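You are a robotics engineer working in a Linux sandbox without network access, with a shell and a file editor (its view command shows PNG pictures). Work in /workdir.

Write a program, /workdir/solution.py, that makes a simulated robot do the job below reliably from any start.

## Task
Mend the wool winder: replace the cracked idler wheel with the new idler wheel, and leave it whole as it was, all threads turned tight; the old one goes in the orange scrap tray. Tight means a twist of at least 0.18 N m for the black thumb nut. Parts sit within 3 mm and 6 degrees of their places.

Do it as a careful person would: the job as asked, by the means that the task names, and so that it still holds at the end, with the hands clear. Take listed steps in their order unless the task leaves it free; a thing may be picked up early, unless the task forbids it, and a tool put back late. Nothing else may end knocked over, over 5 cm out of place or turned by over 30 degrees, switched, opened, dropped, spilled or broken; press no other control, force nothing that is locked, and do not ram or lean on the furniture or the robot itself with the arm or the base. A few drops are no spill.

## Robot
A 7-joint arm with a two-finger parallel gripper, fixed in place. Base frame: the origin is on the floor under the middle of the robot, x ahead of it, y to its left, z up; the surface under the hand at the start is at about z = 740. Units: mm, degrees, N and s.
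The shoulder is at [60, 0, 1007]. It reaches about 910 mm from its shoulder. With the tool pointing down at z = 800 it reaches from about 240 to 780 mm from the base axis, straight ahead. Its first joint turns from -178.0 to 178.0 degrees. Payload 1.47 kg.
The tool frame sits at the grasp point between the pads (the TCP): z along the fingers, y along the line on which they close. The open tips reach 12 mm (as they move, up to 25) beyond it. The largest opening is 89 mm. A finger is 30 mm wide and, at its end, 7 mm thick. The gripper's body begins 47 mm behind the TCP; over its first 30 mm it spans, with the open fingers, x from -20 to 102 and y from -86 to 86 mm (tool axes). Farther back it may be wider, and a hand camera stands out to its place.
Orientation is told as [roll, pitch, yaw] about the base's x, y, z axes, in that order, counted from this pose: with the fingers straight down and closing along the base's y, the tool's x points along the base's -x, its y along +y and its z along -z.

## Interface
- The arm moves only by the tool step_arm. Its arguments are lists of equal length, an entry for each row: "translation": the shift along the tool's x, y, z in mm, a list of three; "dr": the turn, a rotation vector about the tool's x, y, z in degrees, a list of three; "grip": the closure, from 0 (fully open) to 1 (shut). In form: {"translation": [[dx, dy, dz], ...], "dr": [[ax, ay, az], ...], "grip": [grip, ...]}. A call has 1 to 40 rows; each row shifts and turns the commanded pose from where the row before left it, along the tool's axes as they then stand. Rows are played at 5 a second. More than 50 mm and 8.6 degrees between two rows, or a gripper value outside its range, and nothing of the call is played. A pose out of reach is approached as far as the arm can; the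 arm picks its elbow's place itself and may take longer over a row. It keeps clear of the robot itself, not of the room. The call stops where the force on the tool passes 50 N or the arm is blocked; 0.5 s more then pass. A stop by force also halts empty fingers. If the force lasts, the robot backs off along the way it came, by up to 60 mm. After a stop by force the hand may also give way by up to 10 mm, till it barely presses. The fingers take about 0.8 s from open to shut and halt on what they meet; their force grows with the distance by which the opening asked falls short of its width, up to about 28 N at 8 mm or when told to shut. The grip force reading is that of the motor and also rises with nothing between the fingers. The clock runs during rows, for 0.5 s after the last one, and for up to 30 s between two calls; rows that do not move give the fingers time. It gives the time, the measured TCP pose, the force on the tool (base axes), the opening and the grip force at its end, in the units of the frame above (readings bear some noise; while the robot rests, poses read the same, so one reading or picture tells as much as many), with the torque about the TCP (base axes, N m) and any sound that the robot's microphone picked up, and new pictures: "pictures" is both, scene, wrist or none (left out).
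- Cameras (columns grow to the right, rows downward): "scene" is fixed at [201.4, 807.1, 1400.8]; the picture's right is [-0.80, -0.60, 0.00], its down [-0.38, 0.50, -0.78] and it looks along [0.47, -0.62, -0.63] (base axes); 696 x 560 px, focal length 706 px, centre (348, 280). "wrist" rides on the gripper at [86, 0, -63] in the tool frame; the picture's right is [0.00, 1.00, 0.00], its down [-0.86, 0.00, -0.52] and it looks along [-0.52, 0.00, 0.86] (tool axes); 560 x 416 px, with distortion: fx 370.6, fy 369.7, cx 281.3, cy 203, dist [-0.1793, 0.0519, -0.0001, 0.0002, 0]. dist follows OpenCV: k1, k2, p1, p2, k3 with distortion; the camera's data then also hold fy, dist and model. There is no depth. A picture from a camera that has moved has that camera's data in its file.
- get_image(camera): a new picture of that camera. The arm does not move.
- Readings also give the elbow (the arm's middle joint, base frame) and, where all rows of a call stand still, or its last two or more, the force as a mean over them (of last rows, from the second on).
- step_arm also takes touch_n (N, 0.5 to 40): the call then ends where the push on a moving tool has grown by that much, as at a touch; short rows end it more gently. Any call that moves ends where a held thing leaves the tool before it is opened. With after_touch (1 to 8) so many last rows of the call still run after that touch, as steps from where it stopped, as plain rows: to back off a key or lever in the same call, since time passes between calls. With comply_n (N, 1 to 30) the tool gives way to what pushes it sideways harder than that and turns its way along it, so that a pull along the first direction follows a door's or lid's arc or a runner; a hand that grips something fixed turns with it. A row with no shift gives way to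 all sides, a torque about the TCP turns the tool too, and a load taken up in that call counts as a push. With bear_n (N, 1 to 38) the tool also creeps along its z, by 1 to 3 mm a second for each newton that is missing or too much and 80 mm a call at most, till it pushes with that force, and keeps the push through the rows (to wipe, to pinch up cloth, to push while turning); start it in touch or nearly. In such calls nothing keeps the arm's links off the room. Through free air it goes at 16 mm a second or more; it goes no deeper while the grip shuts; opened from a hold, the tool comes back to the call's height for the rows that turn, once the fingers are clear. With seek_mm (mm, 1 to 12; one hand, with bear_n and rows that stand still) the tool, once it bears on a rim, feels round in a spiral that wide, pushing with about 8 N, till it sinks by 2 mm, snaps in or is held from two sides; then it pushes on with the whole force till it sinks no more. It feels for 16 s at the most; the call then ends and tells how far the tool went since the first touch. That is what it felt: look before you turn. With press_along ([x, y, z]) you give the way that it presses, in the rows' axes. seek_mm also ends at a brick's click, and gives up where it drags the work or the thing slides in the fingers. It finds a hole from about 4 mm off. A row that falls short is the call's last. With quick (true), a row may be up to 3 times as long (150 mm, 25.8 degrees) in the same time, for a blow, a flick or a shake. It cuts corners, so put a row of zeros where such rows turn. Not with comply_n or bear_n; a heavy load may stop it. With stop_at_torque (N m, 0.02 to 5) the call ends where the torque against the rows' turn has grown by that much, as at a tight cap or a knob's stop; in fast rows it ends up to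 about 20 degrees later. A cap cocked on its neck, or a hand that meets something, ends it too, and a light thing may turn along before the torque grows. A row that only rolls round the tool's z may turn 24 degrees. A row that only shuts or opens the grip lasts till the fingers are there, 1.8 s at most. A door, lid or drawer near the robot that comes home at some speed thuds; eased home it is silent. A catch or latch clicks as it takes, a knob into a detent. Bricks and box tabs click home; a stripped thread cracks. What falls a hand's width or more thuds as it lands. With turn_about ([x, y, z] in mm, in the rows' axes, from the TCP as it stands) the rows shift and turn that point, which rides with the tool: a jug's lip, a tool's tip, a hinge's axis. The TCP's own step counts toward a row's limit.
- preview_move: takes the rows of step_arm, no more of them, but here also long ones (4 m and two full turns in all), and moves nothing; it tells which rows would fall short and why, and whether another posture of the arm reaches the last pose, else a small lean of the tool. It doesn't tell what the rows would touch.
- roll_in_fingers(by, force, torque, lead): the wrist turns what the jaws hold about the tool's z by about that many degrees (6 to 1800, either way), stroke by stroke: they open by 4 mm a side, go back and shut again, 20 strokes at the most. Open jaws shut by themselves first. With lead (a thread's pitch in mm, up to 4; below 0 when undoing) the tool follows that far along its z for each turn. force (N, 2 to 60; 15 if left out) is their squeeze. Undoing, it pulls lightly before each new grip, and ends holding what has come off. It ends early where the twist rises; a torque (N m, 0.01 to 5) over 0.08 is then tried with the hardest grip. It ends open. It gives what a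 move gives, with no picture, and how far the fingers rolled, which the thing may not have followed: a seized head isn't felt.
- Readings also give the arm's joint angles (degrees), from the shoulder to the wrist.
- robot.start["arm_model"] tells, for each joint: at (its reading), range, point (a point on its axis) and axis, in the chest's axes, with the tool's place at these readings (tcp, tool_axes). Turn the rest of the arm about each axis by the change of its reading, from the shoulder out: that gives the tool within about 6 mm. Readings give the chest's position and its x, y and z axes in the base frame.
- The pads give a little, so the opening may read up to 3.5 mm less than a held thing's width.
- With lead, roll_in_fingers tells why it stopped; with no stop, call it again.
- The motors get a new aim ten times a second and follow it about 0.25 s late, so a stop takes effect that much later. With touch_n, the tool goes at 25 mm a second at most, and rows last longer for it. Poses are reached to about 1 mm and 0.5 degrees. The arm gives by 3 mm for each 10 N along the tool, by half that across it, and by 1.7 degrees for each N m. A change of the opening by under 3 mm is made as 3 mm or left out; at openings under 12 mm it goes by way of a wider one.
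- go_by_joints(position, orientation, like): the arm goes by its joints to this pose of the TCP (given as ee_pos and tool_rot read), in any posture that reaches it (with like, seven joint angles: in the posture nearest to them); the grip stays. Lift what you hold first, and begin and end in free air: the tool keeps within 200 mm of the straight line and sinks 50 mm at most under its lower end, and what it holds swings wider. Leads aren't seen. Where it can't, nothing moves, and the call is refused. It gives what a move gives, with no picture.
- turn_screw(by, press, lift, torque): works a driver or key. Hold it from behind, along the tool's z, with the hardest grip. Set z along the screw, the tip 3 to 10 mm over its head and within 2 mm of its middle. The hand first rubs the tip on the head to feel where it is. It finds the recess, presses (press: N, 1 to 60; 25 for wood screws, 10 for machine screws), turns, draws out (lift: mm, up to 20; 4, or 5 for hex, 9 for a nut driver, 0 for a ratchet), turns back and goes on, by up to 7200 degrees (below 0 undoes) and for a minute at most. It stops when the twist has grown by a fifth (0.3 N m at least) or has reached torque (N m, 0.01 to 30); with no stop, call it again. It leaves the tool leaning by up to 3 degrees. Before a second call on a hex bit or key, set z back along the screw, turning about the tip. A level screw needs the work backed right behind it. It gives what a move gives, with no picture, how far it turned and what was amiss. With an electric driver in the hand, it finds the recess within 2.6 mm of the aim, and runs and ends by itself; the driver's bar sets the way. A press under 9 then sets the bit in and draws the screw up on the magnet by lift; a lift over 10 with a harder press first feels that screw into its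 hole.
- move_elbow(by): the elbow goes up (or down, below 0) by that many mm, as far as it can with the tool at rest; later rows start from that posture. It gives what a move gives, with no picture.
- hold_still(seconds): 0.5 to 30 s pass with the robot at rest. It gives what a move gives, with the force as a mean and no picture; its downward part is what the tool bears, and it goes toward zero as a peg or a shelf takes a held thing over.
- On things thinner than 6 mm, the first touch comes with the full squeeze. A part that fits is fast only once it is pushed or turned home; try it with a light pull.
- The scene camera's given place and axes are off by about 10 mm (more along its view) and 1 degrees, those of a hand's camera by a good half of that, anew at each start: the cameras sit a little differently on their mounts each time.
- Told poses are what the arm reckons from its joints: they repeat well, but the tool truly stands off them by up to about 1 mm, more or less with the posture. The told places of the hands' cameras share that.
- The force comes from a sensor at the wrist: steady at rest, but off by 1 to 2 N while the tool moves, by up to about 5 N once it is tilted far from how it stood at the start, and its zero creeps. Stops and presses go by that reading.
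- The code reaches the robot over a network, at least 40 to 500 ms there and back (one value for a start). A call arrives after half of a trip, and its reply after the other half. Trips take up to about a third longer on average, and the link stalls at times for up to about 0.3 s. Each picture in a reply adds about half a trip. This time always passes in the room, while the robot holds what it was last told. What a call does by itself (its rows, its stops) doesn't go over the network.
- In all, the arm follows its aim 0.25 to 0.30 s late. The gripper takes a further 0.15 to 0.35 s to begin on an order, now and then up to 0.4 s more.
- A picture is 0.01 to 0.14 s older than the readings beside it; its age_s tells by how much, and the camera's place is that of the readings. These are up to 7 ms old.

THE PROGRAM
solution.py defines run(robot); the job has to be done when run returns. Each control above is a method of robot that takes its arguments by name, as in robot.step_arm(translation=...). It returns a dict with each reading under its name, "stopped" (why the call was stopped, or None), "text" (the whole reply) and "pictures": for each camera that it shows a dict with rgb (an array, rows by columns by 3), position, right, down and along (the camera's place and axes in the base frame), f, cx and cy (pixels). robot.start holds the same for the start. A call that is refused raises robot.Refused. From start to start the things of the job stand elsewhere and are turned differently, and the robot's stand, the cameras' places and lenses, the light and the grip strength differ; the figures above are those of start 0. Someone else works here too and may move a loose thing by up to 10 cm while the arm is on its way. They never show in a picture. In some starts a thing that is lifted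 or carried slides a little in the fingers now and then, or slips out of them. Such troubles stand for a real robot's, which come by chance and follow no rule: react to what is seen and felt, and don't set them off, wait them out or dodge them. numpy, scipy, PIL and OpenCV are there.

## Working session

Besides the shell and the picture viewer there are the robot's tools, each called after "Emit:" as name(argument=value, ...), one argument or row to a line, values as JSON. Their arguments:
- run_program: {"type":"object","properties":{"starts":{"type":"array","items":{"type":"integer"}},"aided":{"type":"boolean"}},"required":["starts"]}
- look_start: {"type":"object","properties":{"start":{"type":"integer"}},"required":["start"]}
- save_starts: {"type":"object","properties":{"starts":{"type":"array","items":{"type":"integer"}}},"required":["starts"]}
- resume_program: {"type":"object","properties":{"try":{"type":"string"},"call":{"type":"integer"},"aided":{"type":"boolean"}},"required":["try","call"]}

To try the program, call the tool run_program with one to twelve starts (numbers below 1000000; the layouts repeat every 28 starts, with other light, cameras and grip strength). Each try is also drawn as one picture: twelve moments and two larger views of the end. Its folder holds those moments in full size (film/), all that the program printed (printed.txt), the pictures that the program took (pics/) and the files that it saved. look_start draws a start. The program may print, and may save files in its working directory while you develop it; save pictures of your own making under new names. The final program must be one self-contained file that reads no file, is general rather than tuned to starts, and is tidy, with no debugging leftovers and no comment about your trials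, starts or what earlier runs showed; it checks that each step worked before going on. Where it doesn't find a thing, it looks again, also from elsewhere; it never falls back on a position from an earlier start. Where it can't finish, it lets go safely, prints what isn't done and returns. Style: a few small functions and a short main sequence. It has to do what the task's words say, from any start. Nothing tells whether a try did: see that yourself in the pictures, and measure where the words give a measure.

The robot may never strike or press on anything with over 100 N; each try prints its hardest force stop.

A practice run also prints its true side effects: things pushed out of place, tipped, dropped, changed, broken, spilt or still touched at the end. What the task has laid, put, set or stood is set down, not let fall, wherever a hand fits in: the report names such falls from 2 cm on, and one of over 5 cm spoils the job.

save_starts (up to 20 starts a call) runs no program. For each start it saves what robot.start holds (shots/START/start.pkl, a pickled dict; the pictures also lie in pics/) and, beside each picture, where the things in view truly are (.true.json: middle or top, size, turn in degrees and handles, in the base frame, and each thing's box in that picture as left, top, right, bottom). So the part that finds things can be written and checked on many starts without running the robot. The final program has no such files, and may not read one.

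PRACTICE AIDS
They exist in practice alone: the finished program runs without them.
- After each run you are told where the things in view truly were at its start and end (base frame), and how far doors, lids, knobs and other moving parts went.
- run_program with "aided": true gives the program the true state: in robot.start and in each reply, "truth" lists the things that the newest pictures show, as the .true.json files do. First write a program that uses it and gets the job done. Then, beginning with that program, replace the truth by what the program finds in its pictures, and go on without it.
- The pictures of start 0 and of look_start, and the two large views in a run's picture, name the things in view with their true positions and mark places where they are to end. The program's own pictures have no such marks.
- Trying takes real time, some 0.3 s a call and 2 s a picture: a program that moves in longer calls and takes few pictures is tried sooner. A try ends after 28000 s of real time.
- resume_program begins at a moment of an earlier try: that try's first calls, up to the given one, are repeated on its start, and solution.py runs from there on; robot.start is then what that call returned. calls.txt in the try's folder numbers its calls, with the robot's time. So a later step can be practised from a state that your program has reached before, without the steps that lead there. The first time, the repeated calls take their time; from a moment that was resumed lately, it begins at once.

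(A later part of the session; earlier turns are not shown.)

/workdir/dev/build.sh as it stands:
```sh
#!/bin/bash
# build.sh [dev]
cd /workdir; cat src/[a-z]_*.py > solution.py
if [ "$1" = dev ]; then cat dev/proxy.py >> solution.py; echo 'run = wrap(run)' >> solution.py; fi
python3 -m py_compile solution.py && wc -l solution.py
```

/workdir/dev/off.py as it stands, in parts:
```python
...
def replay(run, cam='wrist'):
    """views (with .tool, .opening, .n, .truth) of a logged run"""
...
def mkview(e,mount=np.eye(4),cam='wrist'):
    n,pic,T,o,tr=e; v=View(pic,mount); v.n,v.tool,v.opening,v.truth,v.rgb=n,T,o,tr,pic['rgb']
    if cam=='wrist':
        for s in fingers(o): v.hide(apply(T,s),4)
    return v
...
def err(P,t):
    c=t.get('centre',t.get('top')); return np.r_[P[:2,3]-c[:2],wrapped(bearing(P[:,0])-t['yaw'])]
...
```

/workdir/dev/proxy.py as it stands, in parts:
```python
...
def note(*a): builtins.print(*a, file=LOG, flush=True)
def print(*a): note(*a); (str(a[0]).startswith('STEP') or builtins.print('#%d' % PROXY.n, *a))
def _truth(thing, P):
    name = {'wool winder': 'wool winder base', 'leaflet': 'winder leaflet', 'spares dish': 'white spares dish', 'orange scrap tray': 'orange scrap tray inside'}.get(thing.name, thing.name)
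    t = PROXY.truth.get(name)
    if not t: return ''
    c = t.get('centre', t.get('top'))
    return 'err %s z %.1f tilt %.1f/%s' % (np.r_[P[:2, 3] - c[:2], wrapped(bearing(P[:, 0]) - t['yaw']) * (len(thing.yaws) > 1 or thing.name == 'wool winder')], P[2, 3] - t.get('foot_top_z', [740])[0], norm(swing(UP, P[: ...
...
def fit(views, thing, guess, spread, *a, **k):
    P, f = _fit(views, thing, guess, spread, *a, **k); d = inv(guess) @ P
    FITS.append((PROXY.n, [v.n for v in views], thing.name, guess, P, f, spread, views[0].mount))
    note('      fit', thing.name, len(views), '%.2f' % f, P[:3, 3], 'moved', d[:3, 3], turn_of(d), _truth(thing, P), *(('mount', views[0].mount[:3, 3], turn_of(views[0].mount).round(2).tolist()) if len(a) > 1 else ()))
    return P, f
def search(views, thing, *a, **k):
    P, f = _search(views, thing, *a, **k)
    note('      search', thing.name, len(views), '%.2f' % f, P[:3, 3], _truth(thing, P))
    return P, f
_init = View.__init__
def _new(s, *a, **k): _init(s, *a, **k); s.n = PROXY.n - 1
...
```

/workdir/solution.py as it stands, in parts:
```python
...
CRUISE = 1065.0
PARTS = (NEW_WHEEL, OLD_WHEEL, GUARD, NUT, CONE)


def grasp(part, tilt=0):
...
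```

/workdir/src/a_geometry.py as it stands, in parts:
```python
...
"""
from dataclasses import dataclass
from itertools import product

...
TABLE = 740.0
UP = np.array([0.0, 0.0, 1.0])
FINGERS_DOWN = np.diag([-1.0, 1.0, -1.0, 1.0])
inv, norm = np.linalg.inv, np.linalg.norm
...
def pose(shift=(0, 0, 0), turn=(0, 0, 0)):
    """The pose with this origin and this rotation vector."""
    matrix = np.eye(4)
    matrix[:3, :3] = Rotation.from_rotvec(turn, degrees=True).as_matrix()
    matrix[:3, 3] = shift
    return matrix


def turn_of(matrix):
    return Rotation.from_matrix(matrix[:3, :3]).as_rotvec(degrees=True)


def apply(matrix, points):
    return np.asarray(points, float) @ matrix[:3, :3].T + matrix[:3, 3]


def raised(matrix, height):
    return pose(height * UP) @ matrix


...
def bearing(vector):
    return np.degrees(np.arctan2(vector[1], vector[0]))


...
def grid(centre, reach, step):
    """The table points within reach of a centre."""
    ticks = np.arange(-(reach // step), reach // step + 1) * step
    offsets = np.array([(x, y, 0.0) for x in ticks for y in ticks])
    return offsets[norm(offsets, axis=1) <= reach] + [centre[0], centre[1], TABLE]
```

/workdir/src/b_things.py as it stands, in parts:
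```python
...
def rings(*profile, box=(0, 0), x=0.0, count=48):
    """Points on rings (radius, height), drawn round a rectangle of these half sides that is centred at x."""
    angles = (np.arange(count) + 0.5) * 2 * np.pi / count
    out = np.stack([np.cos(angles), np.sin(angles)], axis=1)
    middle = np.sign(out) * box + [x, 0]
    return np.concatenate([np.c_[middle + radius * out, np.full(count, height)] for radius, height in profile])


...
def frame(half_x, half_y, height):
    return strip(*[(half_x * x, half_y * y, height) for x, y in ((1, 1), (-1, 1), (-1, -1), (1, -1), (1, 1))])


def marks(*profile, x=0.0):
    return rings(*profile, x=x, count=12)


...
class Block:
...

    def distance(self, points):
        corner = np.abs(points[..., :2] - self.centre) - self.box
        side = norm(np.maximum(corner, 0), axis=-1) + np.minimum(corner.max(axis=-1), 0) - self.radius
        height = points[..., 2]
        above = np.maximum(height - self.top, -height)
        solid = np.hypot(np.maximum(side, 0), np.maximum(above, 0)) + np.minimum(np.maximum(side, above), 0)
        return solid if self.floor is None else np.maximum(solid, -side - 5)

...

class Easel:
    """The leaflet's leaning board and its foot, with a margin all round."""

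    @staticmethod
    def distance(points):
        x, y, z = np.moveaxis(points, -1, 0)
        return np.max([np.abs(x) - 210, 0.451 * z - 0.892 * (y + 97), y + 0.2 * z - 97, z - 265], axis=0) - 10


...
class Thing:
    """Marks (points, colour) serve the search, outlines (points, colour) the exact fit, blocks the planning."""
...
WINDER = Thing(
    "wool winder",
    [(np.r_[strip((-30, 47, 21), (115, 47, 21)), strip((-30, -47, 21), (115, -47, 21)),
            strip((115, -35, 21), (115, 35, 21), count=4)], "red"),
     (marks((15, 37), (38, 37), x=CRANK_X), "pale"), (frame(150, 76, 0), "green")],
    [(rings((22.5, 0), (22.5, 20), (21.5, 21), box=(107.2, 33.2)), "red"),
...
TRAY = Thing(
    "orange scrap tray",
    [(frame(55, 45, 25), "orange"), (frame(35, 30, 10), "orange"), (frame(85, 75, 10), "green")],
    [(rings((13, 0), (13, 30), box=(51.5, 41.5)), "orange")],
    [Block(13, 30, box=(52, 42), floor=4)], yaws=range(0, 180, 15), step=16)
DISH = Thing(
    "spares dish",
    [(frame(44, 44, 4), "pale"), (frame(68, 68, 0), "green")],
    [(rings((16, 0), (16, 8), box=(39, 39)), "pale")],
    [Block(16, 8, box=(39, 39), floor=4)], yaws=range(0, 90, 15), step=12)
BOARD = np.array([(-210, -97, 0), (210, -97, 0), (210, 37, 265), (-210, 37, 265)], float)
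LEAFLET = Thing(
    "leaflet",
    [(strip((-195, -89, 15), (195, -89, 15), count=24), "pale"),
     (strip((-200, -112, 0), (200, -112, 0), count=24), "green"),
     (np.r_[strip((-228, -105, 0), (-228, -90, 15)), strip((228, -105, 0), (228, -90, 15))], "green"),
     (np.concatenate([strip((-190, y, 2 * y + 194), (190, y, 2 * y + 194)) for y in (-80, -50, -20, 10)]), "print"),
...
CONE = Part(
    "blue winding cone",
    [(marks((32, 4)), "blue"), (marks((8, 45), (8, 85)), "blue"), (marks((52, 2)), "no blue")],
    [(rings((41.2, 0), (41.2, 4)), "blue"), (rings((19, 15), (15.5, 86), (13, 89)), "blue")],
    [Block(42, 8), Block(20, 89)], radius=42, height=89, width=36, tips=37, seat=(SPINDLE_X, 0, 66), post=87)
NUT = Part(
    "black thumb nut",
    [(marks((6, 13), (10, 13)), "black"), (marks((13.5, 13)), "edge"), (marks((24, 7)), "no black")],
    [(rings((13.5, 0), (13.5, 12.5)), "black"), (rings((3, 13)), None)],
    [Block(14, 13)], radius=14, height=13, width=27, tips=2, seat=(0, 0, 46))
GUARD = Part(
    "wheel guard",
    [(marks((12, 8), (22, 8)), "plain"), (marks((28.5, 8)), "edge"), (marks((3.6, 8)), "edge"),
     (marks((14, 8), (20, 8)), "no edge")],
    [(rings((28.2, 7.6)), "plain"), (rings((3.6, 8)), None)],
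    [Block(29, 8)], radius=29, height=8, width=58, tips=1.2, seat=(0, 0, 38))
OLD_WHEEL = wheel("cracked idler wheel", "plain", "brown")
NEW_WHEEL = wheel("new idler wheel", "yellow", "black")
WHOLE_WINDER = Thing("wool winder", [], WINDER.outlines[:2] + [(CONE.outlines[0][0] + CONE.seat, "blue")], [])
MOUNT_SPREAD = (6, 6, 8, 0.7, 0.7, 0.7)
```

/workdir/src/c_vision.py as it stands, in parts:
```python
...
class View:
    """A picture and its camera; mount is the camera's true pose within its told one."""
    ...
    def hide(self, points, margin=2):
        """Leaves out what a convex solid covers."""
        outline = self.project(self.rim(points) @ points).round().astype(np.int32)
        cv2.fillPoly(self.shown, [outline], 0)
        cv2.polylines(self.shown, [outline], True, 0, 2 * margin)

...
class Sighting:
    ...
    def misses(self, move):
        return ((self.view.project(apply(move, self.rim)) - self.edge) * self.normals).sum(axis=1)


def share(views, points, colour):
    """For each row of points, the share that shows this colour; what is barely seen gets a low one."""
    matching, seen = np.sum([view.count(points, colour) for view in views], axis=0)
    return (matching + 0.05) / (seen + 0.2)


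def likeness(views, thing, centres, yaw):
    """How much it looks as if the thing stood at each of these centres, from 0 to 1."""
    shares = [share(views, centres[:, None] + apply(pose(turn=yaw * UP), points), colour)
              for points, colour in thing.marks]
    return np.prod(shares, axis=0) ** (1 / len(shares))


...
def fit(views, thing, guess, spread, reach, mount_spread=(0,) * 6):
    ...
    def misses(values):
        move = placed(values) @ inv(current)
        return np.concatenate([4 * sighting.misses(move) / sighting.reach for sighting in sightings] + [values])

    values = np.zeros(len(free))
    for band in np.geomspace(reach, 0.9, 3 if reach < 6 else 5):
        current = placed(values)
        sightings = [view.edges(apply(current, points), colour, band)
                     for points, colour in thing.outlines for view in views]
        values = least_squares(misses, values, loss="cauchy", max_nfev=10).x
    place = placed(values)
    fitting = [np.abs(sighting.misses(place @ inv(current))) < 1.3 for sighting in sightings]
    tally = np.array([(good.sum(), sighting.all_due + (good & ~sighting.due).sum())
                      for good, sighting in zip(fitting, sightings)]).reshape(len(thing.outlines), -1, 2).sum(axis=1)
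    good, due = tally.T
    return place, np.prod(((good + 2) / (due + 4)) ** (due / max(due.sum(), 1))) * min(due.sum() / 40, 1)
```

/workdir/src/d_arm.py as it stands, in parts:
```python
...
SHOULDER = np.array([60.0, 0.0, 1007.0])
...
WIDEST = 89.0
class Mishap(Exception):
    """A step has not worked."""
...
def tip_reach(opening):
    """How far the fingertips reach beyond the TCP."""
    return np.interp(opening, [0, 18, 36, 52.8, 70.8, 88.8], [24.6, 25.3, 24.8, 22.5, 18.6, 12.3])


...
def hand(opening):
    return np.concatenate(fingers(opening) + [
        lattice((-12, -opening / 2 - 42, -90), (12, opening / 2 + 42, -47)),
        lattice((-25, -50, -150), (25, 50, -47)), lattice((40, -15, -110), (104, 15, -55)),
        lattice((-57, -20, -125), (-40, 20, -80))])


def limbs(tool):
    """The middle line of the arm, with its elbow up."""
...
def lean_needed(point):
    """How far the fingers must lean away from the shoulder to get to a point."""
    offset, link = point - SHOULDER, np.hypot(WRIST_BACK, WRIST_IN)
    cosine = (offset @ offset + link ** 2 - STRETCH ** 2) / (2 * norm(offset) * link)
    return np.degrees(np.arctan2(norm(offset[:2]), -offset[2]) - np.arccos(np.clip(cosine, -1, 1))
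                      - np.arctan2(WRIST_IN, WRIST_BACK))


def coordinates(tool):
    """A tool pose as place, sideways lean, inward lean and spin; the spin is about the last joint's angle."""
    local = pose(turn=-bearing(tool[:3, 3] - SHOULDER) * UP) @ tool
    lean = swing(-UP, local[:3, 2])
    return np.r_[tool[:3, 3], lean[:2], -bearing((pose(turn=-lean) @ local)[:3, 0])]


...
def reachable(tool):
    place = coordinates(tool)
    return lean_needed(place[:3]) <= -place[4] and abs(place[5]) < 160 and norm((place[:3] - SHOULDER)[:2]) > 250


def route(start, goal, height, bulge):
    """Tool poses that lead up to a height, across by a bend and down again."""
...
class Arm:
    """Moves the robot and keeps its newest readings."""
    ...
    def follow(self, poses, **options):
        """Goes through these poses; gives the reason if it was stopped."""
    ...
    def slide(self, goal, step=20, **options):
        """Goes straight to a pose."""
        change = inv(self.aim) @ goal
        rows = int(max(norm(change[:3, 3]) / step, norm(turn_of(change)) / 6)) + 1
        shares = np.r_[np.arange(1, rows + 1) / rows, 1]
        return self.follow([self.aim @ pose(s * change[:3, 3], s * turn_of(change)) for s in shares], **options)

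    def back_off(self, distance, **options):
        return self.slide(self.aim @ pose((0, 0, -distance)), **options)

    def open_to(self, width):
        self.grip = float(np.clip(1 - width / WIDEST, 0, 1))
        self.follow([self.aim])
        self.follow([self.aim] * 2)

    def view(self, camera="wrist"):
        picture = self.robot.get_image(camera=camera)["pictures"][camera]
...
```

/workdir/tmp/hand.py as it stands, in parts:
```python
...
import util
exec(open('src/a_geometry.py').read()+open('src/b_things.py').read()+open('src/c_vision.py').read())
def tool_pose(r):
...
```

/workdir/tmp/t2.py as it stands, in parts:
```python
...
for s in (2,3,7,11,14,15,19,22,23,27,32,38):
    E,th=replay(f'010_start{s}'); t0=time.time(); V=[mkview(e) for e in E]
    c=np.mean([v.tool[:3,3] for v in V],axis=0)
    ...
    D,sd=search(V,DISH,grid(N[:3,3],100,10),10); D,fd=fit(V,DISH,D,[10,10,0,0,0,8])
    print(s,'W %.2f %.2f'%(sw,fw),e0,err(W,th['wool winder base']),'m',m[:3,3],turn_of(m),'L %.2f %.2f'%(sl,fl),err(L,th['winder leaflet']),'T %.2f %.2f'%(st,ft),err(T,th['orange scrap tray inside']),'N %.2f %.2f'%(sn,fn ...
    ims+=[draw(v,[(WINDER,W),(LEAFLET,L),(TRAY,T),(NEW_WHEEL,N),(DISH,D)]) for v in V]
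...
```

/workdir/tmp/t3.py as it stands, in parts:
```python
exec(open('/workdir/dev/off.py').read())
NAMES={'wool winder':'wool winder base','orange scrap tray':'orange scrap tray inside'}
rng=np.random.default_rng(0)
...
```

```bash
cd /workdir && cp -r src tmp/src_v1 && python3 - <<'E'
import re
p='src/b_things.py'; s=open(p).read()
old=s[s.index('    def distance(self, points):\n        corner'):s.index('class Easel')]
new='''    def beside(self, points):
        corner = np.abs(points[..., :2] - self.centre) - self.box
        return norm(np.maximum(corner, 0), axis=-1) + np.minimum(corner.max(axis=-1), 0) - self.radius

    def distance(self, points):
        side, above = self.beside(points), np.maximum(points[..., 2] - self.top, -points[..., 2])
        solid = np.hypot(np.maximum(side, 0), np.maximum(above, 0)) + np.minimum(np.maximum(side, above), 0)
        return solid if self.floor is None else np.maximum(solid, -side - 5)


'''
s=s.replace(old,new)
s=s.replace('''WHOLE_WINDER = Thing("wool winder", [], WINDER.outlines[:2] + [(CONE.outlines[0][0] + CONE.seat, "blue")], [])
MOUNT_SPREAD = (6, 6, 8, 0.7, 0.7, 0.7)
''','''PARTS = (NEW_WHEEL, OLD_WHEEL, GUARD, NUT, CONE)
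WHOLE_WINDER = replace(WINDER, outlines=WINDER.outlines[:2] + [(CONE.outlines[0][0] + CONE.seat, "blue")])
''')
open(p,'w').write(s)
p='src/a_geometry.py'; s=open(p).read()
s=s.replace('from dataclasses import dataclass\n','from contextlib import suppress\nfrom dataclasses import dataclass, replace\n')
open(p,'w').write(s)
E
cat > src/e_bench.py <<'E'
# ------------------------------------------------------------------ the work bench

MARGIN = 12.0         # kept round hand and load
SAG = 10.0            # allowed for a part that slides down in the fingers
LIMB_RADIUS = 40.0
CRUISE = 1065.0


def grasp(part, tilt=0):
    """The tool's pose in a part's frame, with the pads' lowest corner just over the part's foot."""
    corner = pose((15 * max(0, 1 - tilt / 30), 0, part.tips), (0, tilt, 0)) @ FINGERS_DOWN
    return corner @ pose((15, 0, -tip_reach(part.width)))


class Bench:
    """Knows where things are and what the hand holds, and finds the hand's way among them."""

    def __init__(self, arm):
        self.arm, self.places, self.table = arm, {}, None
        self.held, self.hold = None, None

    def seat(self, part):
        return self.places[WINDER] @ pose(part.seat)

    def seated(self, part):
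        """Whether the part is on its post."""
        if part not in self.places:
            return False
        offset = self.places[part][:3, 3] - self.seat(part)[:3, 3]
        return norm(offset[:2]) < 5 and abs(offset[2]) < 16

    def settle(self, thing, place):
        riders = [part for part in PARTS if self.seated(part)] if thing is WINDER else []
        self.places[thing] = place
        self.places.update({part: self.seat(part) for part in riders})

    def load(self):
        """What the hand holds, as solids in the tool frame."""
        return [apply(inv(self.hold), rings((block.radius, -SAG), (block.radius, block.top), count=16))
                for block in (self.held.blocks if self.held else [])]

    def overhang(self):
        """How far fingers or load reach below the TCP."""
        return self.hold[2, 3] if self.held else 25

    def blocks(self, points, ignore):
        return [(block, apply(inv(place), points), place[2, 3])
                for thing, place in self.places.items() if thing not in ignore for block in thing.blocks]

    def gaps(self, points, ignore=()):
        return np.min([block.distance(local) for block, local, _ in self.blocks(points, ignore)], axis=0)

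    def ground(self, points, part):
        """The heights at which a part would stand at these points."""
        return np.max([np.where(block.beside(local) < 0, foot + (block.floor or block.top), TABLE)
                       for block, local, foot in self.blocks(points, (part, LEAFLET)) if block.top < 40], axis=0)

    def crowding(self, tools, opening, ignore=()):
        """A penalty for each tool pose in which hand, load or arm come near something."""
        solid = np.concatenate([hand(opening), *self.load()])
        gaps = self.gaps(np.array([apply(tool, solid) for tool in tools]), ignore).min(axis=1)
        if LEAFLET in self.places:
            lines = apply(inv(self.places[LEAFLET]), [limbs(tool) for tool in tools])
            gaps = np.minimum(gaps, Easel.distance(lines).min(axis=1) - LIMB_RADIUS)
        return np.maximum(MARGIN - gaps, 0) ** 2

    def freest(self, place, holds, opening, ignore=()):
        """Of these holds, turned about a place's axis, the freest: its penalty, its tool pose and the hold."""
        options, spin = [], self.arm.place()[5]
        for (rank, hold), yaw in product(enumerate(holds), range(0, 360, 15)):
            tool = place @ pose(turn=yaw * UP) @ hold
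            approach = [tool @ pose((0, 0, -back)) for back in (0, 30, 65)]
            if reachable(tool) and reachable(approach[1]):
                cost = self.crowding(approach, opening, ignore).sum() + 12 * rank
                options.append((cost + abs(coordinates(tool)[5] - spin) / 30, tool, hold))
        if not options:
            raise Mishap("that place is out of reach")
        return min(options, key=lambda option: option[0])

    def travel(self, goal, **options):
        """Takes the hand to a pose by a low and free way."""
        start, end = self.arm.place(), coordinates(goal)
        lowest = TABLE + 25 + self.overhang()
        heights = [lowest] + [height for height in (820, 850, 880, 910, 950, 1000, CRUISE)
                              if height > max(lowest, min(start[2], end[2]))]
        best, least = None, np.inf
        for effort, height, bulge in sorted(((height - lowest + abs(bulge) / 2) / 4, height, bulge)
                                            for height in heights for bulge in (0, 50, -50, 100, -100)):
            if effort >= least:
                break
            way = route(start, end, height, bulge)
            cost = effort + self.crowding(way, self.arm.opening).sum()
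            if cost < least:
                best, least = way, cost
        for first in range(0, len(best), 15):
            self.raise_elbow()
            self.check(self.arm.follow(best[first:first + 15], **options))
        if norm(self.arm.tool[:3, 3] - goal[:3, 3]) > 8:
            raise Mishap("the arm fell short")

    def raise_elbow(self):
        """Keeps the forearm high where it passes over the leaflet."""
        line = limbs(self.arm.tool)
        sag = line[:14, 2].max() - self.arm.reading["elbow"][2]
        if sag > 8 and LEAFLET in self.places and \
                Easel.distance(apply(inv(self.places[LEAFLET]), line[:28])).min() < 150:
            self.arm.note(self.arm.robot.move_elbow(by=float(sag)))

    def check(self, stop):
        """Raises a mishap if the load is gone or a move was stopped."""
        if self.held and self.arm.opening < self.held.width - 8:
            self.held = None
            raise Mishap("it has slipped out of the fingers")
        if stop:
            raise Mishap(stop)


# ------------------------------------------------------------------ looking

MOUNT_SPREAD = (6, 6, 8, 0.7, 0.7, 0.7)


def look(bench, camera="wrist"):
    """A new view, without the pictures on the leaflet and what the hand holds."""
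    view = bench.arm.view(camera)
    if LEAFLET in bench.places:
        view.hide(apply(bench.places[LEAFLET], BOARD))
    for solid in bench.load():
        view.hide(apply(bench.arm.tool, solid), margin=6)
    return view


def look_round(bench, centre):
    """Four views from high over a point, each facing another way."""
    arm, views = bench.arm, []
    for spin in sorted((-135, -45, 45, 135), reverse=bool(arm.place()[5] > 0)):
        aside = apply(pose(turn=(bearing(centre - SHOULDER) - spin) * UP), (30, 0, 0))
        bench.check(arm.follow(route(arm.place(), np.r_[(centre + aside)[:2], CRUISE, 0, 0, spin], CRUISE, 0)))
        views.append(look(bench))
    return views


def spot(bench, views, thing, near, reach):
    """Notes the thing's pose if the views show it within reach of a point; tells whether they do."""
    shape = WHOLE_WINDER if thing is WINDER and bench.seated(CONE) else thing
    spread = (10, 10, 0, 0, 0, 6 * (len(thing.yaws) > 1))
    guesses = [bench.places[thing]] if thing in bench.places else []
    centres = grid(near, reach, thing.step)
    if thing in PARTS:
        guesses.append(bench.seat(thing))
        centres[:, 2] = bench.ground(centres, thing)
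    fits = [fit(views, shape, guess, spread, 4) for guess in guesses]
    if max([fitting for _, fitting in fits], default=0) < 0.6:
        guess, _ = search(views, thing, centres, thing.step)
        fits += [fit(views, shape, guess, spread, band) for band in (4, 14)]
    for place, fitting in sorted(fits, key=lambda found: -found[1]):
        if fitting > 0.42 and likeness(views, thing, place[None, :3, 3], bearing(place[:, 0]))[0] > 0.38:
            bench.settle(thing, place)
            return True
    return False


def find(bench, thing):
    """Looks for a thing from above: where it was last, where the fixed camera has it and round the winder."""
    near = bench.places.get(thing, bench.arm.tool)[:3, 3]
    hint = search([look(bench, "scene")], thing, grid(near, 600, thing.step), thing.step)[0][:3, 3]
    for centre in (near, hint, bench.places[WINDER][:3, 3]):
        views = look_round(bench, centre)
        if thing in PARTS:
            spot(bench, views, WINDER, bench.places[WINDER][:3, 3], 120)
        if spot(bench, views, thing, centre, 450):
            return
    raise Mishap(f"the {thing.name} is nowhere to be seen")


def locate(bench, thing, viewpoint):
    """Looks at a thing from near by, and follows it up if it is not where it was."""
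    if thing not in bench.places:
        find(bench, thing)
    for _ in range(4):
        known = bench.places[thing][:3, 3]
        bench.travel(viewpoint())
        if not spot(bench, [look(bench)], thing, known, 150):
            find(bench, thing)
        if norm(bench.places[thing][:3, 3] - known) < 15:
            return
    raise Mishap(f"the {thing.name} does not stay in its place")


def locate_winder(bench):
    locate(bench, WINDER, lambda: bench.places[WINDER] @ pose((-45, 0, 100 + bench.overhang())) @ FINGERS_DOWN)


def survey(bench, _):
    """Finds the things of the job and the free table, and on the winder how the hand's camera really sits."""
    hint = search([look(bench, "scene")], WINDER, grid(SHOULDER, 900, WINDER.step), WINDER.step)[0][:3, 3]
    views = look_round(bench, hint)
    winder, score = search(views, WINDER, grid(hint, 400, WINDER.step), WINDER.step)
    if norm(winder[:3, 3] - hint) > 120:
        views = look_round(bench, winder[:3, 3])
        winder, score = search(views, WINDER, grid(winder[:3, 3], 120, WINDER.step), WINDER.step)
    winder, fitting = fit(views, WHOLE_WINDER, winder, (10, 10, 0, 0, 0, 5), 14, MOUNT_SPREAD)
    if score < 0.5 or fitting < 0.3:
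        raise Mishap("it is nowhere to be seen")
    bench.places[WINDER], bench.arm.mount = winder, views[0].mount
    bench.places.update({part: bench.seat(part) for part in (OLD_WHEEL, GUARD, NUT, CONE)})
    if spot(bench, views, LEAFLET, winder[:3, 3], 450):
        for view in views:
            view.hide(apply(bench.places[LEAFLET], BOARD))
    for thing in (TRAY, DISH, NEW_WHEEL):
        spot(bench, views, thing, winder[:3, 3], 450)
    spots = grid(winder[:3, 3], 320, 20)
    bench.table = spots[share(views, spots[:, None] + marks((30, 0), (60, 0)), "green") > 0.7]
    for yaw in (-50, 50, 0):
        goal = winder @ pose((-20, 0, 190), yaw * UP) @ FINGERS_DOWN
        if bench.crowding([goal], bench.arm.opening)[0] < 25 and abs(coordinates(goal)[5]) < 160:
            bench.travel(goal)
            views.append(look(bench))
    winder, fitting = fit(views, WHOLE_WINDER, winder, (3, 3, 0, 0, 0, 2), 4, MOUNT_SPREAD)
    if fitting < 0.45:
        raise Mishap("the views of it do not agree")
    bench.arm.mount = views[0].mount
    bench.settle(WINDER, winder)


E
cat > src/f_job.py <<'E'
# ------------------------------------------------------------------ handling parts

PLAY = 18.0           # by how much the fingers open wider than a part
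NUT_RISE = 6.0        # height of the nut over its seat where its thread begins
TIGHT = 0.18          # N m


def over(part, tool):
    """The tool pose from which the fingers go down round a part."""
    return tool @ pose((0, 0, part.tips - part.height - 10))


def free_grasp(bench, part):
    """The tool's pose for taking a part where it is, and the hold that it gives."""
    if bench.seated(part):
        return bench.seat(part) @ grasp(part), grasp(part)
    holds = [grasp(part, tilt) for tilt in (0, 20, 30, 40, 48)]
    return bench.freest(bench.places[part], holds, part.width + PLAY, ignore=(part,))[1:]


def close_on(bench, part, tool):
    """Grips a part, after a last look at it; tells whether it was there."""
    arm, place = bench.arm, bench.places[part]
    arm.open_to(part.width + PLAY)
    bench.travel(over(part, tool), touch_n=8)
    seen, fitting = fit([look(bench)], part, place, (5, 5, 0, 0, 0, 0), 4)
    if fitting < 0.2 or norm((seen - place)[:3, 3]) > 5 or arm.slide(tool, step=4, touch_n=5):
        return False
    arm.open_to(0)
    return abs(arm.opening + 0.5 - part.width) < 3


def pick(bench, part):
    """Takes a part from wherever it is and lifts it clear."""
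    arm = bench.arm
    arm.open_to(min(arm.opening, part.width + PLAY))
    if part not in bench.places:
        find(bench, part)
    if not bench.seated(part):
        locate(bench, part, lambda: free_grasp(bench, part)[0] @ pose((0, 0, -65)))
    on_post = bench.seated(part)
    if on_post:
        locate_winder(bench)
    tool, hold = free_grasp(bench, part)
    gripped = close_on(bench, part, tool)
    del bench.places[part]
    if not gripped:
        raise Mishap("it was not between the fingers")
    if on_post and part is NUT:
        unscrew(arm)
    bench.held, bench.hold = part, hold
    lift = TABLE + part.post + 15 + hold[2, 3] - arm.aim[2, 3] if on_post else 15
    bench.check(arm.slide(raised(arm.aim, lift), step=5))


def let_go(bench):
    arm, part = bench.arm, bench.held
    place = arm.tool @ inv(bench.hold)
    bench.places[part], bench.held = pose(place[:3, 3]), None
    arm.open_to(part.width + PLAY - 4)
    bench.check(arm.slide(over(part, arm.aim)))


def set_down(bench, tool):
    """Lowers the held part until it stands, about at this tool pose, and lets go."""
    arm, part = bench.arm, bench.held
    bench.travel(raised(tool, 25))
    touched = arm.slide(raised(tool, -8), step=1.5, touch_n=2.5)
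    bench.check(None)
    sag = arm.tool[2, 3] - tool[2, 3]
    if not touched or sag > part.height - part.tips + 3:
        raise Mishap("it does not come to stand where it should")
    bench.hold = raised(bench.hold, sag)
    let_go(bench)


def park(bench):
    """Sets the held part down on a free spot of the table near the winder."""
    part, stud = bench.held, bench.places[WINDER][:3, 3]
    spots = [spot for spot in bench.table[bench.gaps(bench.table + 4 * UP) > part.radius + 35]
             if lean_needed(spot + 90 * UP) < -1]
    options = []
    for spot in sorted(spots, key=lambda spot: norm(spot - stud) + norm(spot - bench.arm.tool[:3, 3]))[:60]:
        with suppress(Mishap):
            options.append(bench.freest(pose(spot), [bench.hold], part.width + PLAY))
        if options and options[-1][0] < 4:
            break
    if not options:
        raise Mishap("there is no free spot for it")
    set_down(bench, min(options, key=lambda option: option[0])[1])


def insert(bench, rise=0):
    """Lowers the held part on its post, to this height over its seat or as far as it goes."""
    arm, part = bench.arm, bench.held
    locate_winder(bench)
    goal, depth = raised(bench.seat(part) @ bench.hold, rise), part.post - part.seat[2] - rise
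    bench.travel(raised(goal, depth + 20), touch_n=8)
    for seek in (True, True, False):
        arm.slide(raised(arm.aim, goal[2, 3] - 4 - arm.aim[2, 3]), step=1.5, touch_n=4)
        bench.check(None)
        left = arm.tool[2, 3] - goal[2, 3]
        if left < (2 if seek else depth - 3):
            return
        if seek:
            arm.follow([arm.aim] * 3, bear_n=6, seek_mm=3)
    raise Mishap("it does not go on its post")


def press_home(bench, part):
    """Presses on a part with the fingertips, which tells whether it sits as low as it should."""
    arm = bench.arm
    locate_winder(bench)
    arm.open_to(16)
    tool = raised(bench.seat(part), part.height + tip_reach(16)) @ FINGERS_DOWN
    bench.travel(raised(tool, 18), touch_n=8)
    arm.slide(raised(tool, -8), step=1.5, touch_n=8)
    proud = arm.tool[2, 3] - tool[2, 3]
    bench.check(arm.slide(raised(arm.aim, 25)))
    if abs(proud) > 2.2:
        del bench.places[part]
        raise Mishap(f"its top stands {proud:.1f} mm off its height")
    bench.places[part] = bench.seat(part)


def unscrew(arm):
    for _ in range(6):
        stop = arm.note(arm.robot.roll_in_fingers(by=-720, lead=-1, force=40))
        if stop and "come off" in stop:
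            return arm.open_to(0)
    raise Mishap("it does not come off its thread")


def tighten(bench):
    """Runs the nut down its thread, and feels the twist that it then holds."""
    arm, start = bench.arm, raised(bench.seat(NUT) @ bench.hold, NUT_RISE)
    bench.places[NUT], bench.held = bench.seat(NUT), None
    arm.open_to(NUT.width + 10)
    bench.check(arm.slide(raised(arm.aim, start[2, 3] - arm.aim[2, 3]), step=2))
    for _ in range(5):
        if arm.note(arm.robot.roll_in_fingers(by=720, lead=1, force=25, torque=0.25)):
            break
    arm.open_to(0)
    slack = arm.reading["ft_torque"][2]
    arm.slide(arm.aim @ pose(turn=(0, 0, 1.5)))
    twist = abs(arm.reading["ft_torque"][2] - slack)
    arm.open_to(NUT.width + 14)
    bench.check(arm.slide(over(NUT, arm.aim)))
    if twist < TIGHT + 0.02:
        raise Mishap(f"it holds only {twist:.2f} N m")


# ------------------------------------------------------------------ the job

def take_off(bench, part):
    if bench.seated(part) or part not in bench.places:
        pick(bench, part)
        park(bench)


def scrap(bench, part):
    """Lays a part in the tray."""
    def in_tray():
        return bench.freest(raised(bench.places[TRAY], 4), [bench.hold], part.width + PLAY)[1]

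    if TRAY not in bench.places:
        find(bench, TRAY)
    pick(bench, part)
    locate(bench, TRAY, lambda: raised(in_tray(), 70))
    set_down(bench, in_tray())
    viewpoint = raised(bench.arm.aim, 70)
    locate(bench, TRAY, lambda: viewpoint)
    spot(bench, [look(bench)], part, bench.places[TRAY][:3, 3], 150)
    if TRAY.blocks[0].beside(apply(inv(bench.places[TRAY]), bench.places[part][:3, 3])) > -part.radius:
        raise Mishap("it does not lie in the tray")


def put_on(bench, part):
    """Fits a part to the winder. One that could only be taken at a slant is first laid down and taken anew."""
    pick(bench, part)
    if bench.hold[2, 2] > -0.99:
        park(bench)
        pick(bench, part)
    if part is NUT:
        insert(bench, NUT_RISE)
        tighten(bench)
    else:
        insert(bench)
        let_go(bench)
    press_home(bench, part)


def recover(bench):
    """Frees the hand after a mishap; what it still holds is parked."""
    arm = bench.arm
    if not bench.held:
        arm.open_to(arm.opening + 14)
    bench.check(arm.slide(raised(arm.aim, np.clip(940 - arm.aim[2, 3], 0, 55)), step=5))
    if bench.held:
        park(bench)


def withdraw(bench):
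    """Sets down what is still held, and lifts the hand clear."""
    arm = bench.arm
    with suppress(Mishap, arm.robot.Refused):
        recover(bench)
    with suppress(Mishap, arm.robot.Refused):
        if bench.held:
            arm.slide(raised(arm.aim, TABLE - arm.aim[2, 3]), step=2, touch_n=3)
            let_go(bench)
        arm.follow(route(arm.place(), np.r_[arm.place()[:2], CRUISE, 0, 0, arm.place()[5]], CRUISE, 0))


def attempt(bench, step, thing):
    """Tries a step several times; tells whether it has worked."""
    for tries in range(7):
        try:
            if tries:
                recover(bench)
            step(bench, thing)
            return True
        except (Mishap, bench.arm.robot.Refused) as mishap:
            print(f"{thing.name}: {mishap}")
    return False


STEPS = [(survey, WINDER), (take_off, CONE), (take_off, NUT), (take_off, GUARD), (scrap, OLD_WHEEL),
         (put_on, NEW_WHEEL), (put_on, GUARD), (put_on, NUT), (put_on, CONE)]


def run(robot):
    bench, to_do = Bench(Arm(robot)), list(STEPS)
    while to_do and attempt(bench, *to_do[0]):
        to_do.pop(0)
    withdraw(bench)
    for step, thing in to_do:
        print(f"Not done: {step.__name__.replace('_', ' ')} the {thing.name}")
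E
python3 - <<'E'
p='/workdir/src/d_arm.py'; s=open(p).read()
a=s.index('    def back_off'); b=s.index('    def open_to')
s=s[:a]+s[b:]
s=s.replace('''    def open_to(self, width):
        self.grip = float(np.clip(1 - width / WIDEST, 0, 1))
        self.follow([self.aim])
        self.follow([self.aim] * 2)
''','''    def open_to(self, width):
        if abs(width - self.opening) > 1.5:
            self.grip = float(np.clip(1 - width / WIDEST, 0, 1))
            self.follow([self.aim])
            self.follow([self.aim] * 2)
''')
open(p,'w').write(s)
p='/workdir/dev/proxy.py'; s=open(p).read()
s=s.replace("_init = View.__init__","_attempt = attempt\ndef attempt(bench, step, thing):\n    note('STEP', step.__name__, thing.name); return _attempt(bench, step, thing)\n_spot = spot\ndef spot(bench, views, thing, *a):\n    r = _spot(bench, views, thing, *a)\n    P = bench.places.get(thing)\n    note('      SPOT', thing.name, r, *(('like %.2f' % likeness(views, thing, P[None, :3, 3], bearing(P[:, 0]))[0], _truth(thing, P)) if r else ())); return r\n_init = View.__init__")
s=s.replace("def print(*a): note(*a); (str(a[0]).startswith('STEP') or builtins.print('#%d' % PROXY.n, *a))","def print(*a): note('PRINT', *a); builtins.print('#%d' % PROXY.n, *a)")
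open(p,'w').write(s)
E
dev/build.sh dev
```

```text
1075 solution.py
```

```bash
cd /workdir && python3 - <<'E'
p='/workdir/src/f_job.py'; s=open(p).read()
s=s.replace('''    arm = bench.arm
    locate_winder(bench)
    arm.open_to(16)
''','''    arm = bench.arm
    bench.places[part] = bench.seat(part)
    locate_winder(bench)
    arm.open_to(16)
''').replace('''        raise Mishap(f"its top stands {proud:.1f} mm off its height")
    bench.places[part] = bench.seat(part)
''','''        raise Mishap(f"its top stands {proud:.1f} mm off its height")
''')
open(p,'w').write(s)
E
cat > tmp/t4.py <<'E'
exec(open('/workdir/dev/off.py').read())
_fit=fit; last=[]
def fit(*a):
    r=_fit(*a); last.append(r[1]); return r
for s in (2,3,7,11,14,15,19,22,23,27,32,38):
    E,th=replay(f'010_start{s}'); t0=time.time(); V=[mkview(e) for e in E]
    c=np.mean([v.tool[:3,3] for v in V],axis=0); b=Bench(None)
    W,sw=search(V,WINDER,grid(c,400,20),20)
    W,fw=fit(V,WHOLE_WINDER,W,(10,10,0,0,0,5),14,MOUNT_SPREAD); m=V[0].mount
    b.places[WINDER]=W; b.places.update({p:b.seat(p) for p in (OLD_WHEEL,GUARD,NUT,CONE)})
    out=[s,'W %.2f %.2f'%(sw,fw),err(W,th['wool winder base'])]
    for t,n in ((LEAFLET,'winder leaflet'),(TRAY,'orange scrap tray inside'),(DISH,'new idler wheel'),(NEW_WHEEL,'new idler wheel')):
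        last.clear(); r=spot(b,V,t,W[:3,3],450); out+=['|',t.name[-5:],np.round(last,2).tolist()]
        if r:
            P=b.places[t]; out+=['%.2f'%likeness(V,t,P[None,:3,3],bearing(P[:,0]))[0],err(P,th[n])[:2]]
            if t is LEAFLET:
                for v in V: v.hide(apply(P,BOARD))
    del b.places[CONE]; last.clear(); r=spot(b,V,CONE,W[:3,3],450); out+=['| cone',r,np.round(last,2).tolist()]
    print(*out,'%.0fs'%(time.time()-t0))
E
python3 tmp/t4.py
```

```text
2 W 0.79 0.80 [ 0.1 -0.4 -0.1] | aflet [0.57, 0.81] 0.59 [2.7 0.2] |  tray [0.62, 0.67] 0.91 [-1.6 -1.6] |  dish [0.72, 0.73] 0.88 [-2.1  3.8] | wheel [0.12, 0.84, 0.85] 0.62 [-0.6 -0.7] | cone True [0.87] 10s
3 W 0.82 0.76 [ 0.3 -1.2 -0.8] | aflet [0.41, 0.7] 0.77 [ 4. -7.] |  tray [0.66, 0.66] 0.90 [-6.4 -4.2] |  dish [0.67, 0.67] 0.94 [ 5.6 -1.8] | wheel [0.09, 0.77, 0.76] 0.78 [ 5.5 -2.2] | cone True [0.9] 9s
7 W 0.81 0.78 [ 0.6 -0.   0. ] | aflet [0.57, 0.67] 0.78 [3.8 1. ] |  tray [0.58, 0.59] 0.89 [ 1.2 -2.9] |  dish [0.53, 0.69] 0.92 [0.  4.8] | wheel [0.12, 0.98, 0.97] 0.85 [-0.7 -1.8] | cone True [0.9] 8s
11 W 0.78 0.81 [-0.8  0.1 -0.6] | aflet [0.51, 0.8] 0.71 [-2.   1.6] |  tray [0.58, 0.55] 0.90 [2.9 2.1] |  dish [0.82, 0.7] 0.94 [-3.5  0.9] | wheel [0.07, 0.96, 0.96] 0.87 [-3.5  1.7] | cone True [0.89] 9s
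14 W 0.79 0.75 [ 0.8  0.6 -0.2] | aflet [0.63, 0.66] 0.71 [-1.5 -1.6] |  tray [0.31, 0.69] 0.84 [0.8 3.4] |  dish [0.7, 0.71] 0.95 [ 1. -1.] | wheel [0.08, 0.95, 0.96] 0.81 [-0.  -0.8] | cone True [0.77] 9s
15 W 0.81 0.75 [ 0.8 -0.9  0.4] | aflet [0.69, 0.8] 0.71 [ 0.8 -2.8] |  tray [0.52, 0.54] 0.91 [-2.3 -0.6] |  dish [0.53, 0.66] 0.85 [ 3.5 -0.6] | wheel [0.09, 0.2, 0.17] | cone True [0.89] 10s
19 W 0.73 0.75 [-0.1  0.   2. ] | aflet [0.57, 0.76] 0.71 [ 3.7 -6.3] |  tray [0.49, 0.52] 0.90 [-6.6 -4.2] |  dish [0.45, 0.62] 0.80 [4.1 9.4] | wheel [0.16, 0.83, 0.83] 0.82 [2.2 9.7] | cone True [0.83] 8s
22 W 0.82 0.73 [-0.3  2.6  4.7] | aflet [0.59, 0.64] 0.77 [  2.  -12.4] |  tray [0.52, 0.56] 0.87 [-25.9   2. ] |  dish [0.61, 0.66] 0.92 [25.2  3.5] | wheel [0.12, 0.9, 0.9] 0.77 [24.1  8.5] | cone True [0.89] 8s
23 W 0.80 0.77 [ 0.1  0.  -0.2] | aflet [0.74, 0.72] 0.80 [-6.8 -8.2] |  tray [0.67, 0.67] 0.93 [-2.1  2.3] |  dish [0.59, 0.54] 0.94 [0.3 1.6] | wheel [0.15, 0.96, 0.95] 0.77 [0.6 1.8] | cone True [0.88] 7s
27 W 0.84 0.74 [-0.   0.5  0.3] | aflet [0.65, 0.71] 0.76 [2.  1.4] |  tray [0.52, 0.54] 0.93 [-0.6 -2.1] |  dish [0.69, 0.72] 0.93 [-1.5  3.3] | wheel [0.09, 0.75, 0.76] 0.82 [-0.2 -2.4] | cone True [0.67] 8s
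32 W 0.85 0.83 [ 0.1  0.1 -0.4] | aflet [0.7, 0.79] 0.77 [ 1.8 -1.3] |  tray [0.53, 0.53] 0.95 [-0.6 -1.6] |  dish [0.65, 0.75] 0.94 [0.2 3.5] | wheel [0.14, 0.81, 0.81] 0.83 [ 1.2 -0.3] | cone True [0.84] 8s
38 W 0.80 0.79 [-1.7  1.1 -0.8] | aflet [0.71, 0.74] 0.75 [ 0.2 -2.2] |  tray [0.04, 0.15] |  dish [0.94, 0.96] 0.96 [0.9 3.1] | wheel [0.18, 0.93, 0.93] 0.85 [0.6 2.1] | cone True [0.84] 7s
```

```bash
cd /workdir && python3 - <<'E'
p='/workdir/src/c_vision.py'; s=open(p).read()
s=s.replace('''        return np.concatenate([4 * sighting.misses(move) / sighting.reach for sighting in sightings] + [values])
''','''        gaps = np.concatenate([4 * sighting.misses(move) / sighting.reach for sighting in sightings])
        return np.r_[np.sign(gaps) * np.sqrt(np.log1p(gaps ** 2)), values]
''').replace('least_squares(misses, values, loss="cauchy", max_nfev=10)','least_squares(misses, values, max_nfev=12)')
open(p,'w').write(s)
E
cat > tmp/t5.py <<'E'
exec(open('/workdir/dev/off.py').read())
for s in (2,3,7,11,14,15,19,22,23,27,32,38):
    E,th=replay(f'010_start{s}'); t0=time.time(); V=[mkview(e) for e in E]
    c=np.mean([v.tool[:3,3] for v in V],axis=0); b=Bench(None)
    W0,sw=search(V,WINDER,grid(c,400,20),20); out=[s,err(W0,th['wool winder base'])]
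    for sp in (MOUNT_SPREAD,(3,3,5,.3,.3,.3)):
        for v in V: v.mount=np.eye(4)
        W,fw=fit(V,WHOLE_WINDER,W0,(10,10,0,0,0,5),14,sp); m=V[0].mount
        out+=['| %.2f'%fw,err(W,th['wool winder base']),m[:3,3],turn_of(m)]
    print(*out,'%.0fs'%(time.time()-t0))
E
python3 tmp/t5.py
```

```text
2 [ 4.   0.6 -0.7] | 0.80 [ 0.1 -0.4 -0.1] [-12.6   5.4   7.2] [ 1.   0.3 -0. ] | 0.81 [ 0.1 -0.3 -0.2] [-11.8   4.9   7.3] [ 1.   0.2 -0. ] 3s
3 [ 0.8 -3.7 -0. ] | 0.76 [ 0.5 -1.1 -0.2] [ 1.6  1.2 -2.3] [-0.  -0.1  0.5] | 0.75 [ 0.6 -1.1  0.2] [ 0.7  1.  -2.3] [-0.   0.1  0.2] 4s
7 [ 2.3  2.7 -2.3] | 0.77 [ 0.7  0.  -0. ] [ 2.7 -2.1 -5.6] [ 0.   0.2 -0.5] | 0.78 [ 0.8  0.2 -0.3] [ 3.  -2.1 -5.6] [ 0.   0.1 -0.4] 3s
11 [-0.2 -0.2 -2.3] | 0.81 [-0.8  0.1 -0.6] [-1.3  3.7  8.3] [ 0.7  0.2 -0.1] | 0.81 [-0.8  0.1 -0.7] [-0.7  3.2  8.2] [0.7 0.1 0. ] 3s
14 [-3.4  5.5 -0.3] | 0.75 [ 0.8  0.6 -0.2] [-1.5 -5.8 -1.1] [-0.  -0.2 -0. ] | 0.75 [ 0.8  0.6 -0.2] [-1.9 -5.6 -1.1] [ 0.  -0.1  0. ] 2s
15 [ 4.5 -2.6  0. ] | 0.78 [ 0.8 -0.9  0.2] [-2.7  7.5 -9.1] [0.7 0.9 0.4] | 0.76 [ 0.9 -0.8  0.2] [-0.1  6.6 -9.4] [0.5 0.5 0.3] 3s
19 [2.5 2.9 0. ] | 0.75 [-0.1  0.1  0.9] [0.7 2.6 8.6] [ 1.1  0.5 -0.7] | 0.75 [-0.1  0.1  0.3] [1.9 1.9 8.5] [ 1.   0.2 -0.1] 2s
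22 [ 4.5  2.7 -0.3] | 0.72 [0.3 0.3 0.5] [ 0.6  1.6 -1.8] [ 0.4  0.2 -1.3] | 0.72 [ 0.3 -0.2 -0.5] [ 2.1  1.5 -1.8] [ 0.4 -0.2 -0.5] 2s
23 [-2.6 -0.9 -0.7] | 0.77 [ 0.2 -0.2  0.1] [-3.8 -3.8  0.3] [-0.1 -0.1  0.6] | 0.77 [ 0.4 -0.4  0.4] [-4.4 -3.7  0.3] [-0.1  0.1  0.3] 2s
27 [-0.5  1.9 -1.7] | 0.75 [0.  0.5 0.4] [0.9 6.7 5.2] [ 0.4  0.7 -0.5] | 0.75 [-0.   0.6  0.3] [1.7 6.4 5.2] [ 0.4  0.5 -0.5] 3s
32 [-0.9  1.2 -0.7] | 0.83 [ 0.1  0.1 -0.3] [ 2.6  9.4 14.2] [ 0.5 -0.5  0.6] | 0.83 [ 0.   0.1 -0.2] [ 2.   8.7 14.1] [ 0.4 -0.4  0.5] 3s
38 [-0.8 -1.6 -0.3] | 0.79 [-1.7  1.1 -0.8] [3.2 1.2 2.1] [-0.6 -0.2  0.4] | 0.79 [-1.5  1.  -0.8] [2.8 1.5 2.1] [-0.6 -0.1  0.3] 2s
```

```bash
cd /workdir && python3 - <<'E'
p='/workdir/src/e_bench.py'; s=open(p).read()
s=s.replace("MOUNT_SPREAD = (6, 6, 8, 0.7, 0.7, 0.7)","MOUNT_SPREAD = (5, 5, 7, 0.5, 0.5, 0.35)")
a=s.index('def survey')
s=s[:a]+'''def survey(bench, _):
    """Finds the winder, the leaflet, the loose things and the free table."""
    hint = search([look(bench, "scene")], WINDER, grid(SHOULDER, 900, WINDER.step), WINDER.step)[0][:3, 3]
    for _ in range(2):
        views, centre = look_round(bench, hint), hint
        winder, score = search(views, WINDER, grid(centre, 400, WINDER.step), WINDER.step)
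        hint = winder[:3, 3]
        if norm(hint - centre) < 120:
            break
    if score < 0.5:
        raise Mishap("it is nowhere to be seen")
    calibrate(bench, views, winder, 14)
    if spot(bench, views, LEAFLET, hint, 450):
        for view in views:
            view.hide(apply(bench.places[LEAFLET], BOARD))
    calibrate(bench, views + look_closely(bench), bench.places[WINDER], 4)
    for thing in (TRAY, DISH, NEW_WHEEL):
        spot(bench, views, thing, hint, 450)
    spots = grid(hint, 320, 20)
    bench.table = spots[share(views, spots[:, None] + marks((30, 0), (60, 0)), "green") > 0.7]


'''
s=s.replace('''def spot(bench''','''def look_closely(bench):
    """Up to three views of the winder from just over its cone."""
    views = []
    for yaw in (-50, 50, 0):
        goal = bench.places[WINDER] @ pose((-20, 0, 190), yaw * UP) @ FINGERS_DOWN
        if bench.crowding([goal], bench.arm.opening)[0] < 25 and abs(coordinates(goal)[5]) < 160:
            bench.travel(goal)
            views.append(look(bench))
    return views


def calibrate(bench, views, guess, reach):
    """Fits the pose of the whole winder together with how the hand's camera really sits."""
    winder, fitting = fit(views, WHOLE_WINDER, guess, (10, 10, 0, 0, 0, 5), reach, MOUNT_SPREAD)
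    if fitting < 0.4:
        raise Mishap("the views of it do not agree")
    bench.places[WINDER], bench.arm.mount = winder, views[0].mount
    bench.places.update({part: bench.seat(part) for part in (OLD_WHEEL, GUARD, NUT, CONE)})


def spot(bench''')
open(p,'w').write(s)
p='/workdir/dev/proxy.py'; s=open(p).read()
open(p,'w').write(s)
E
dev/build.sh dev
```

```text
1086 solution.py
```

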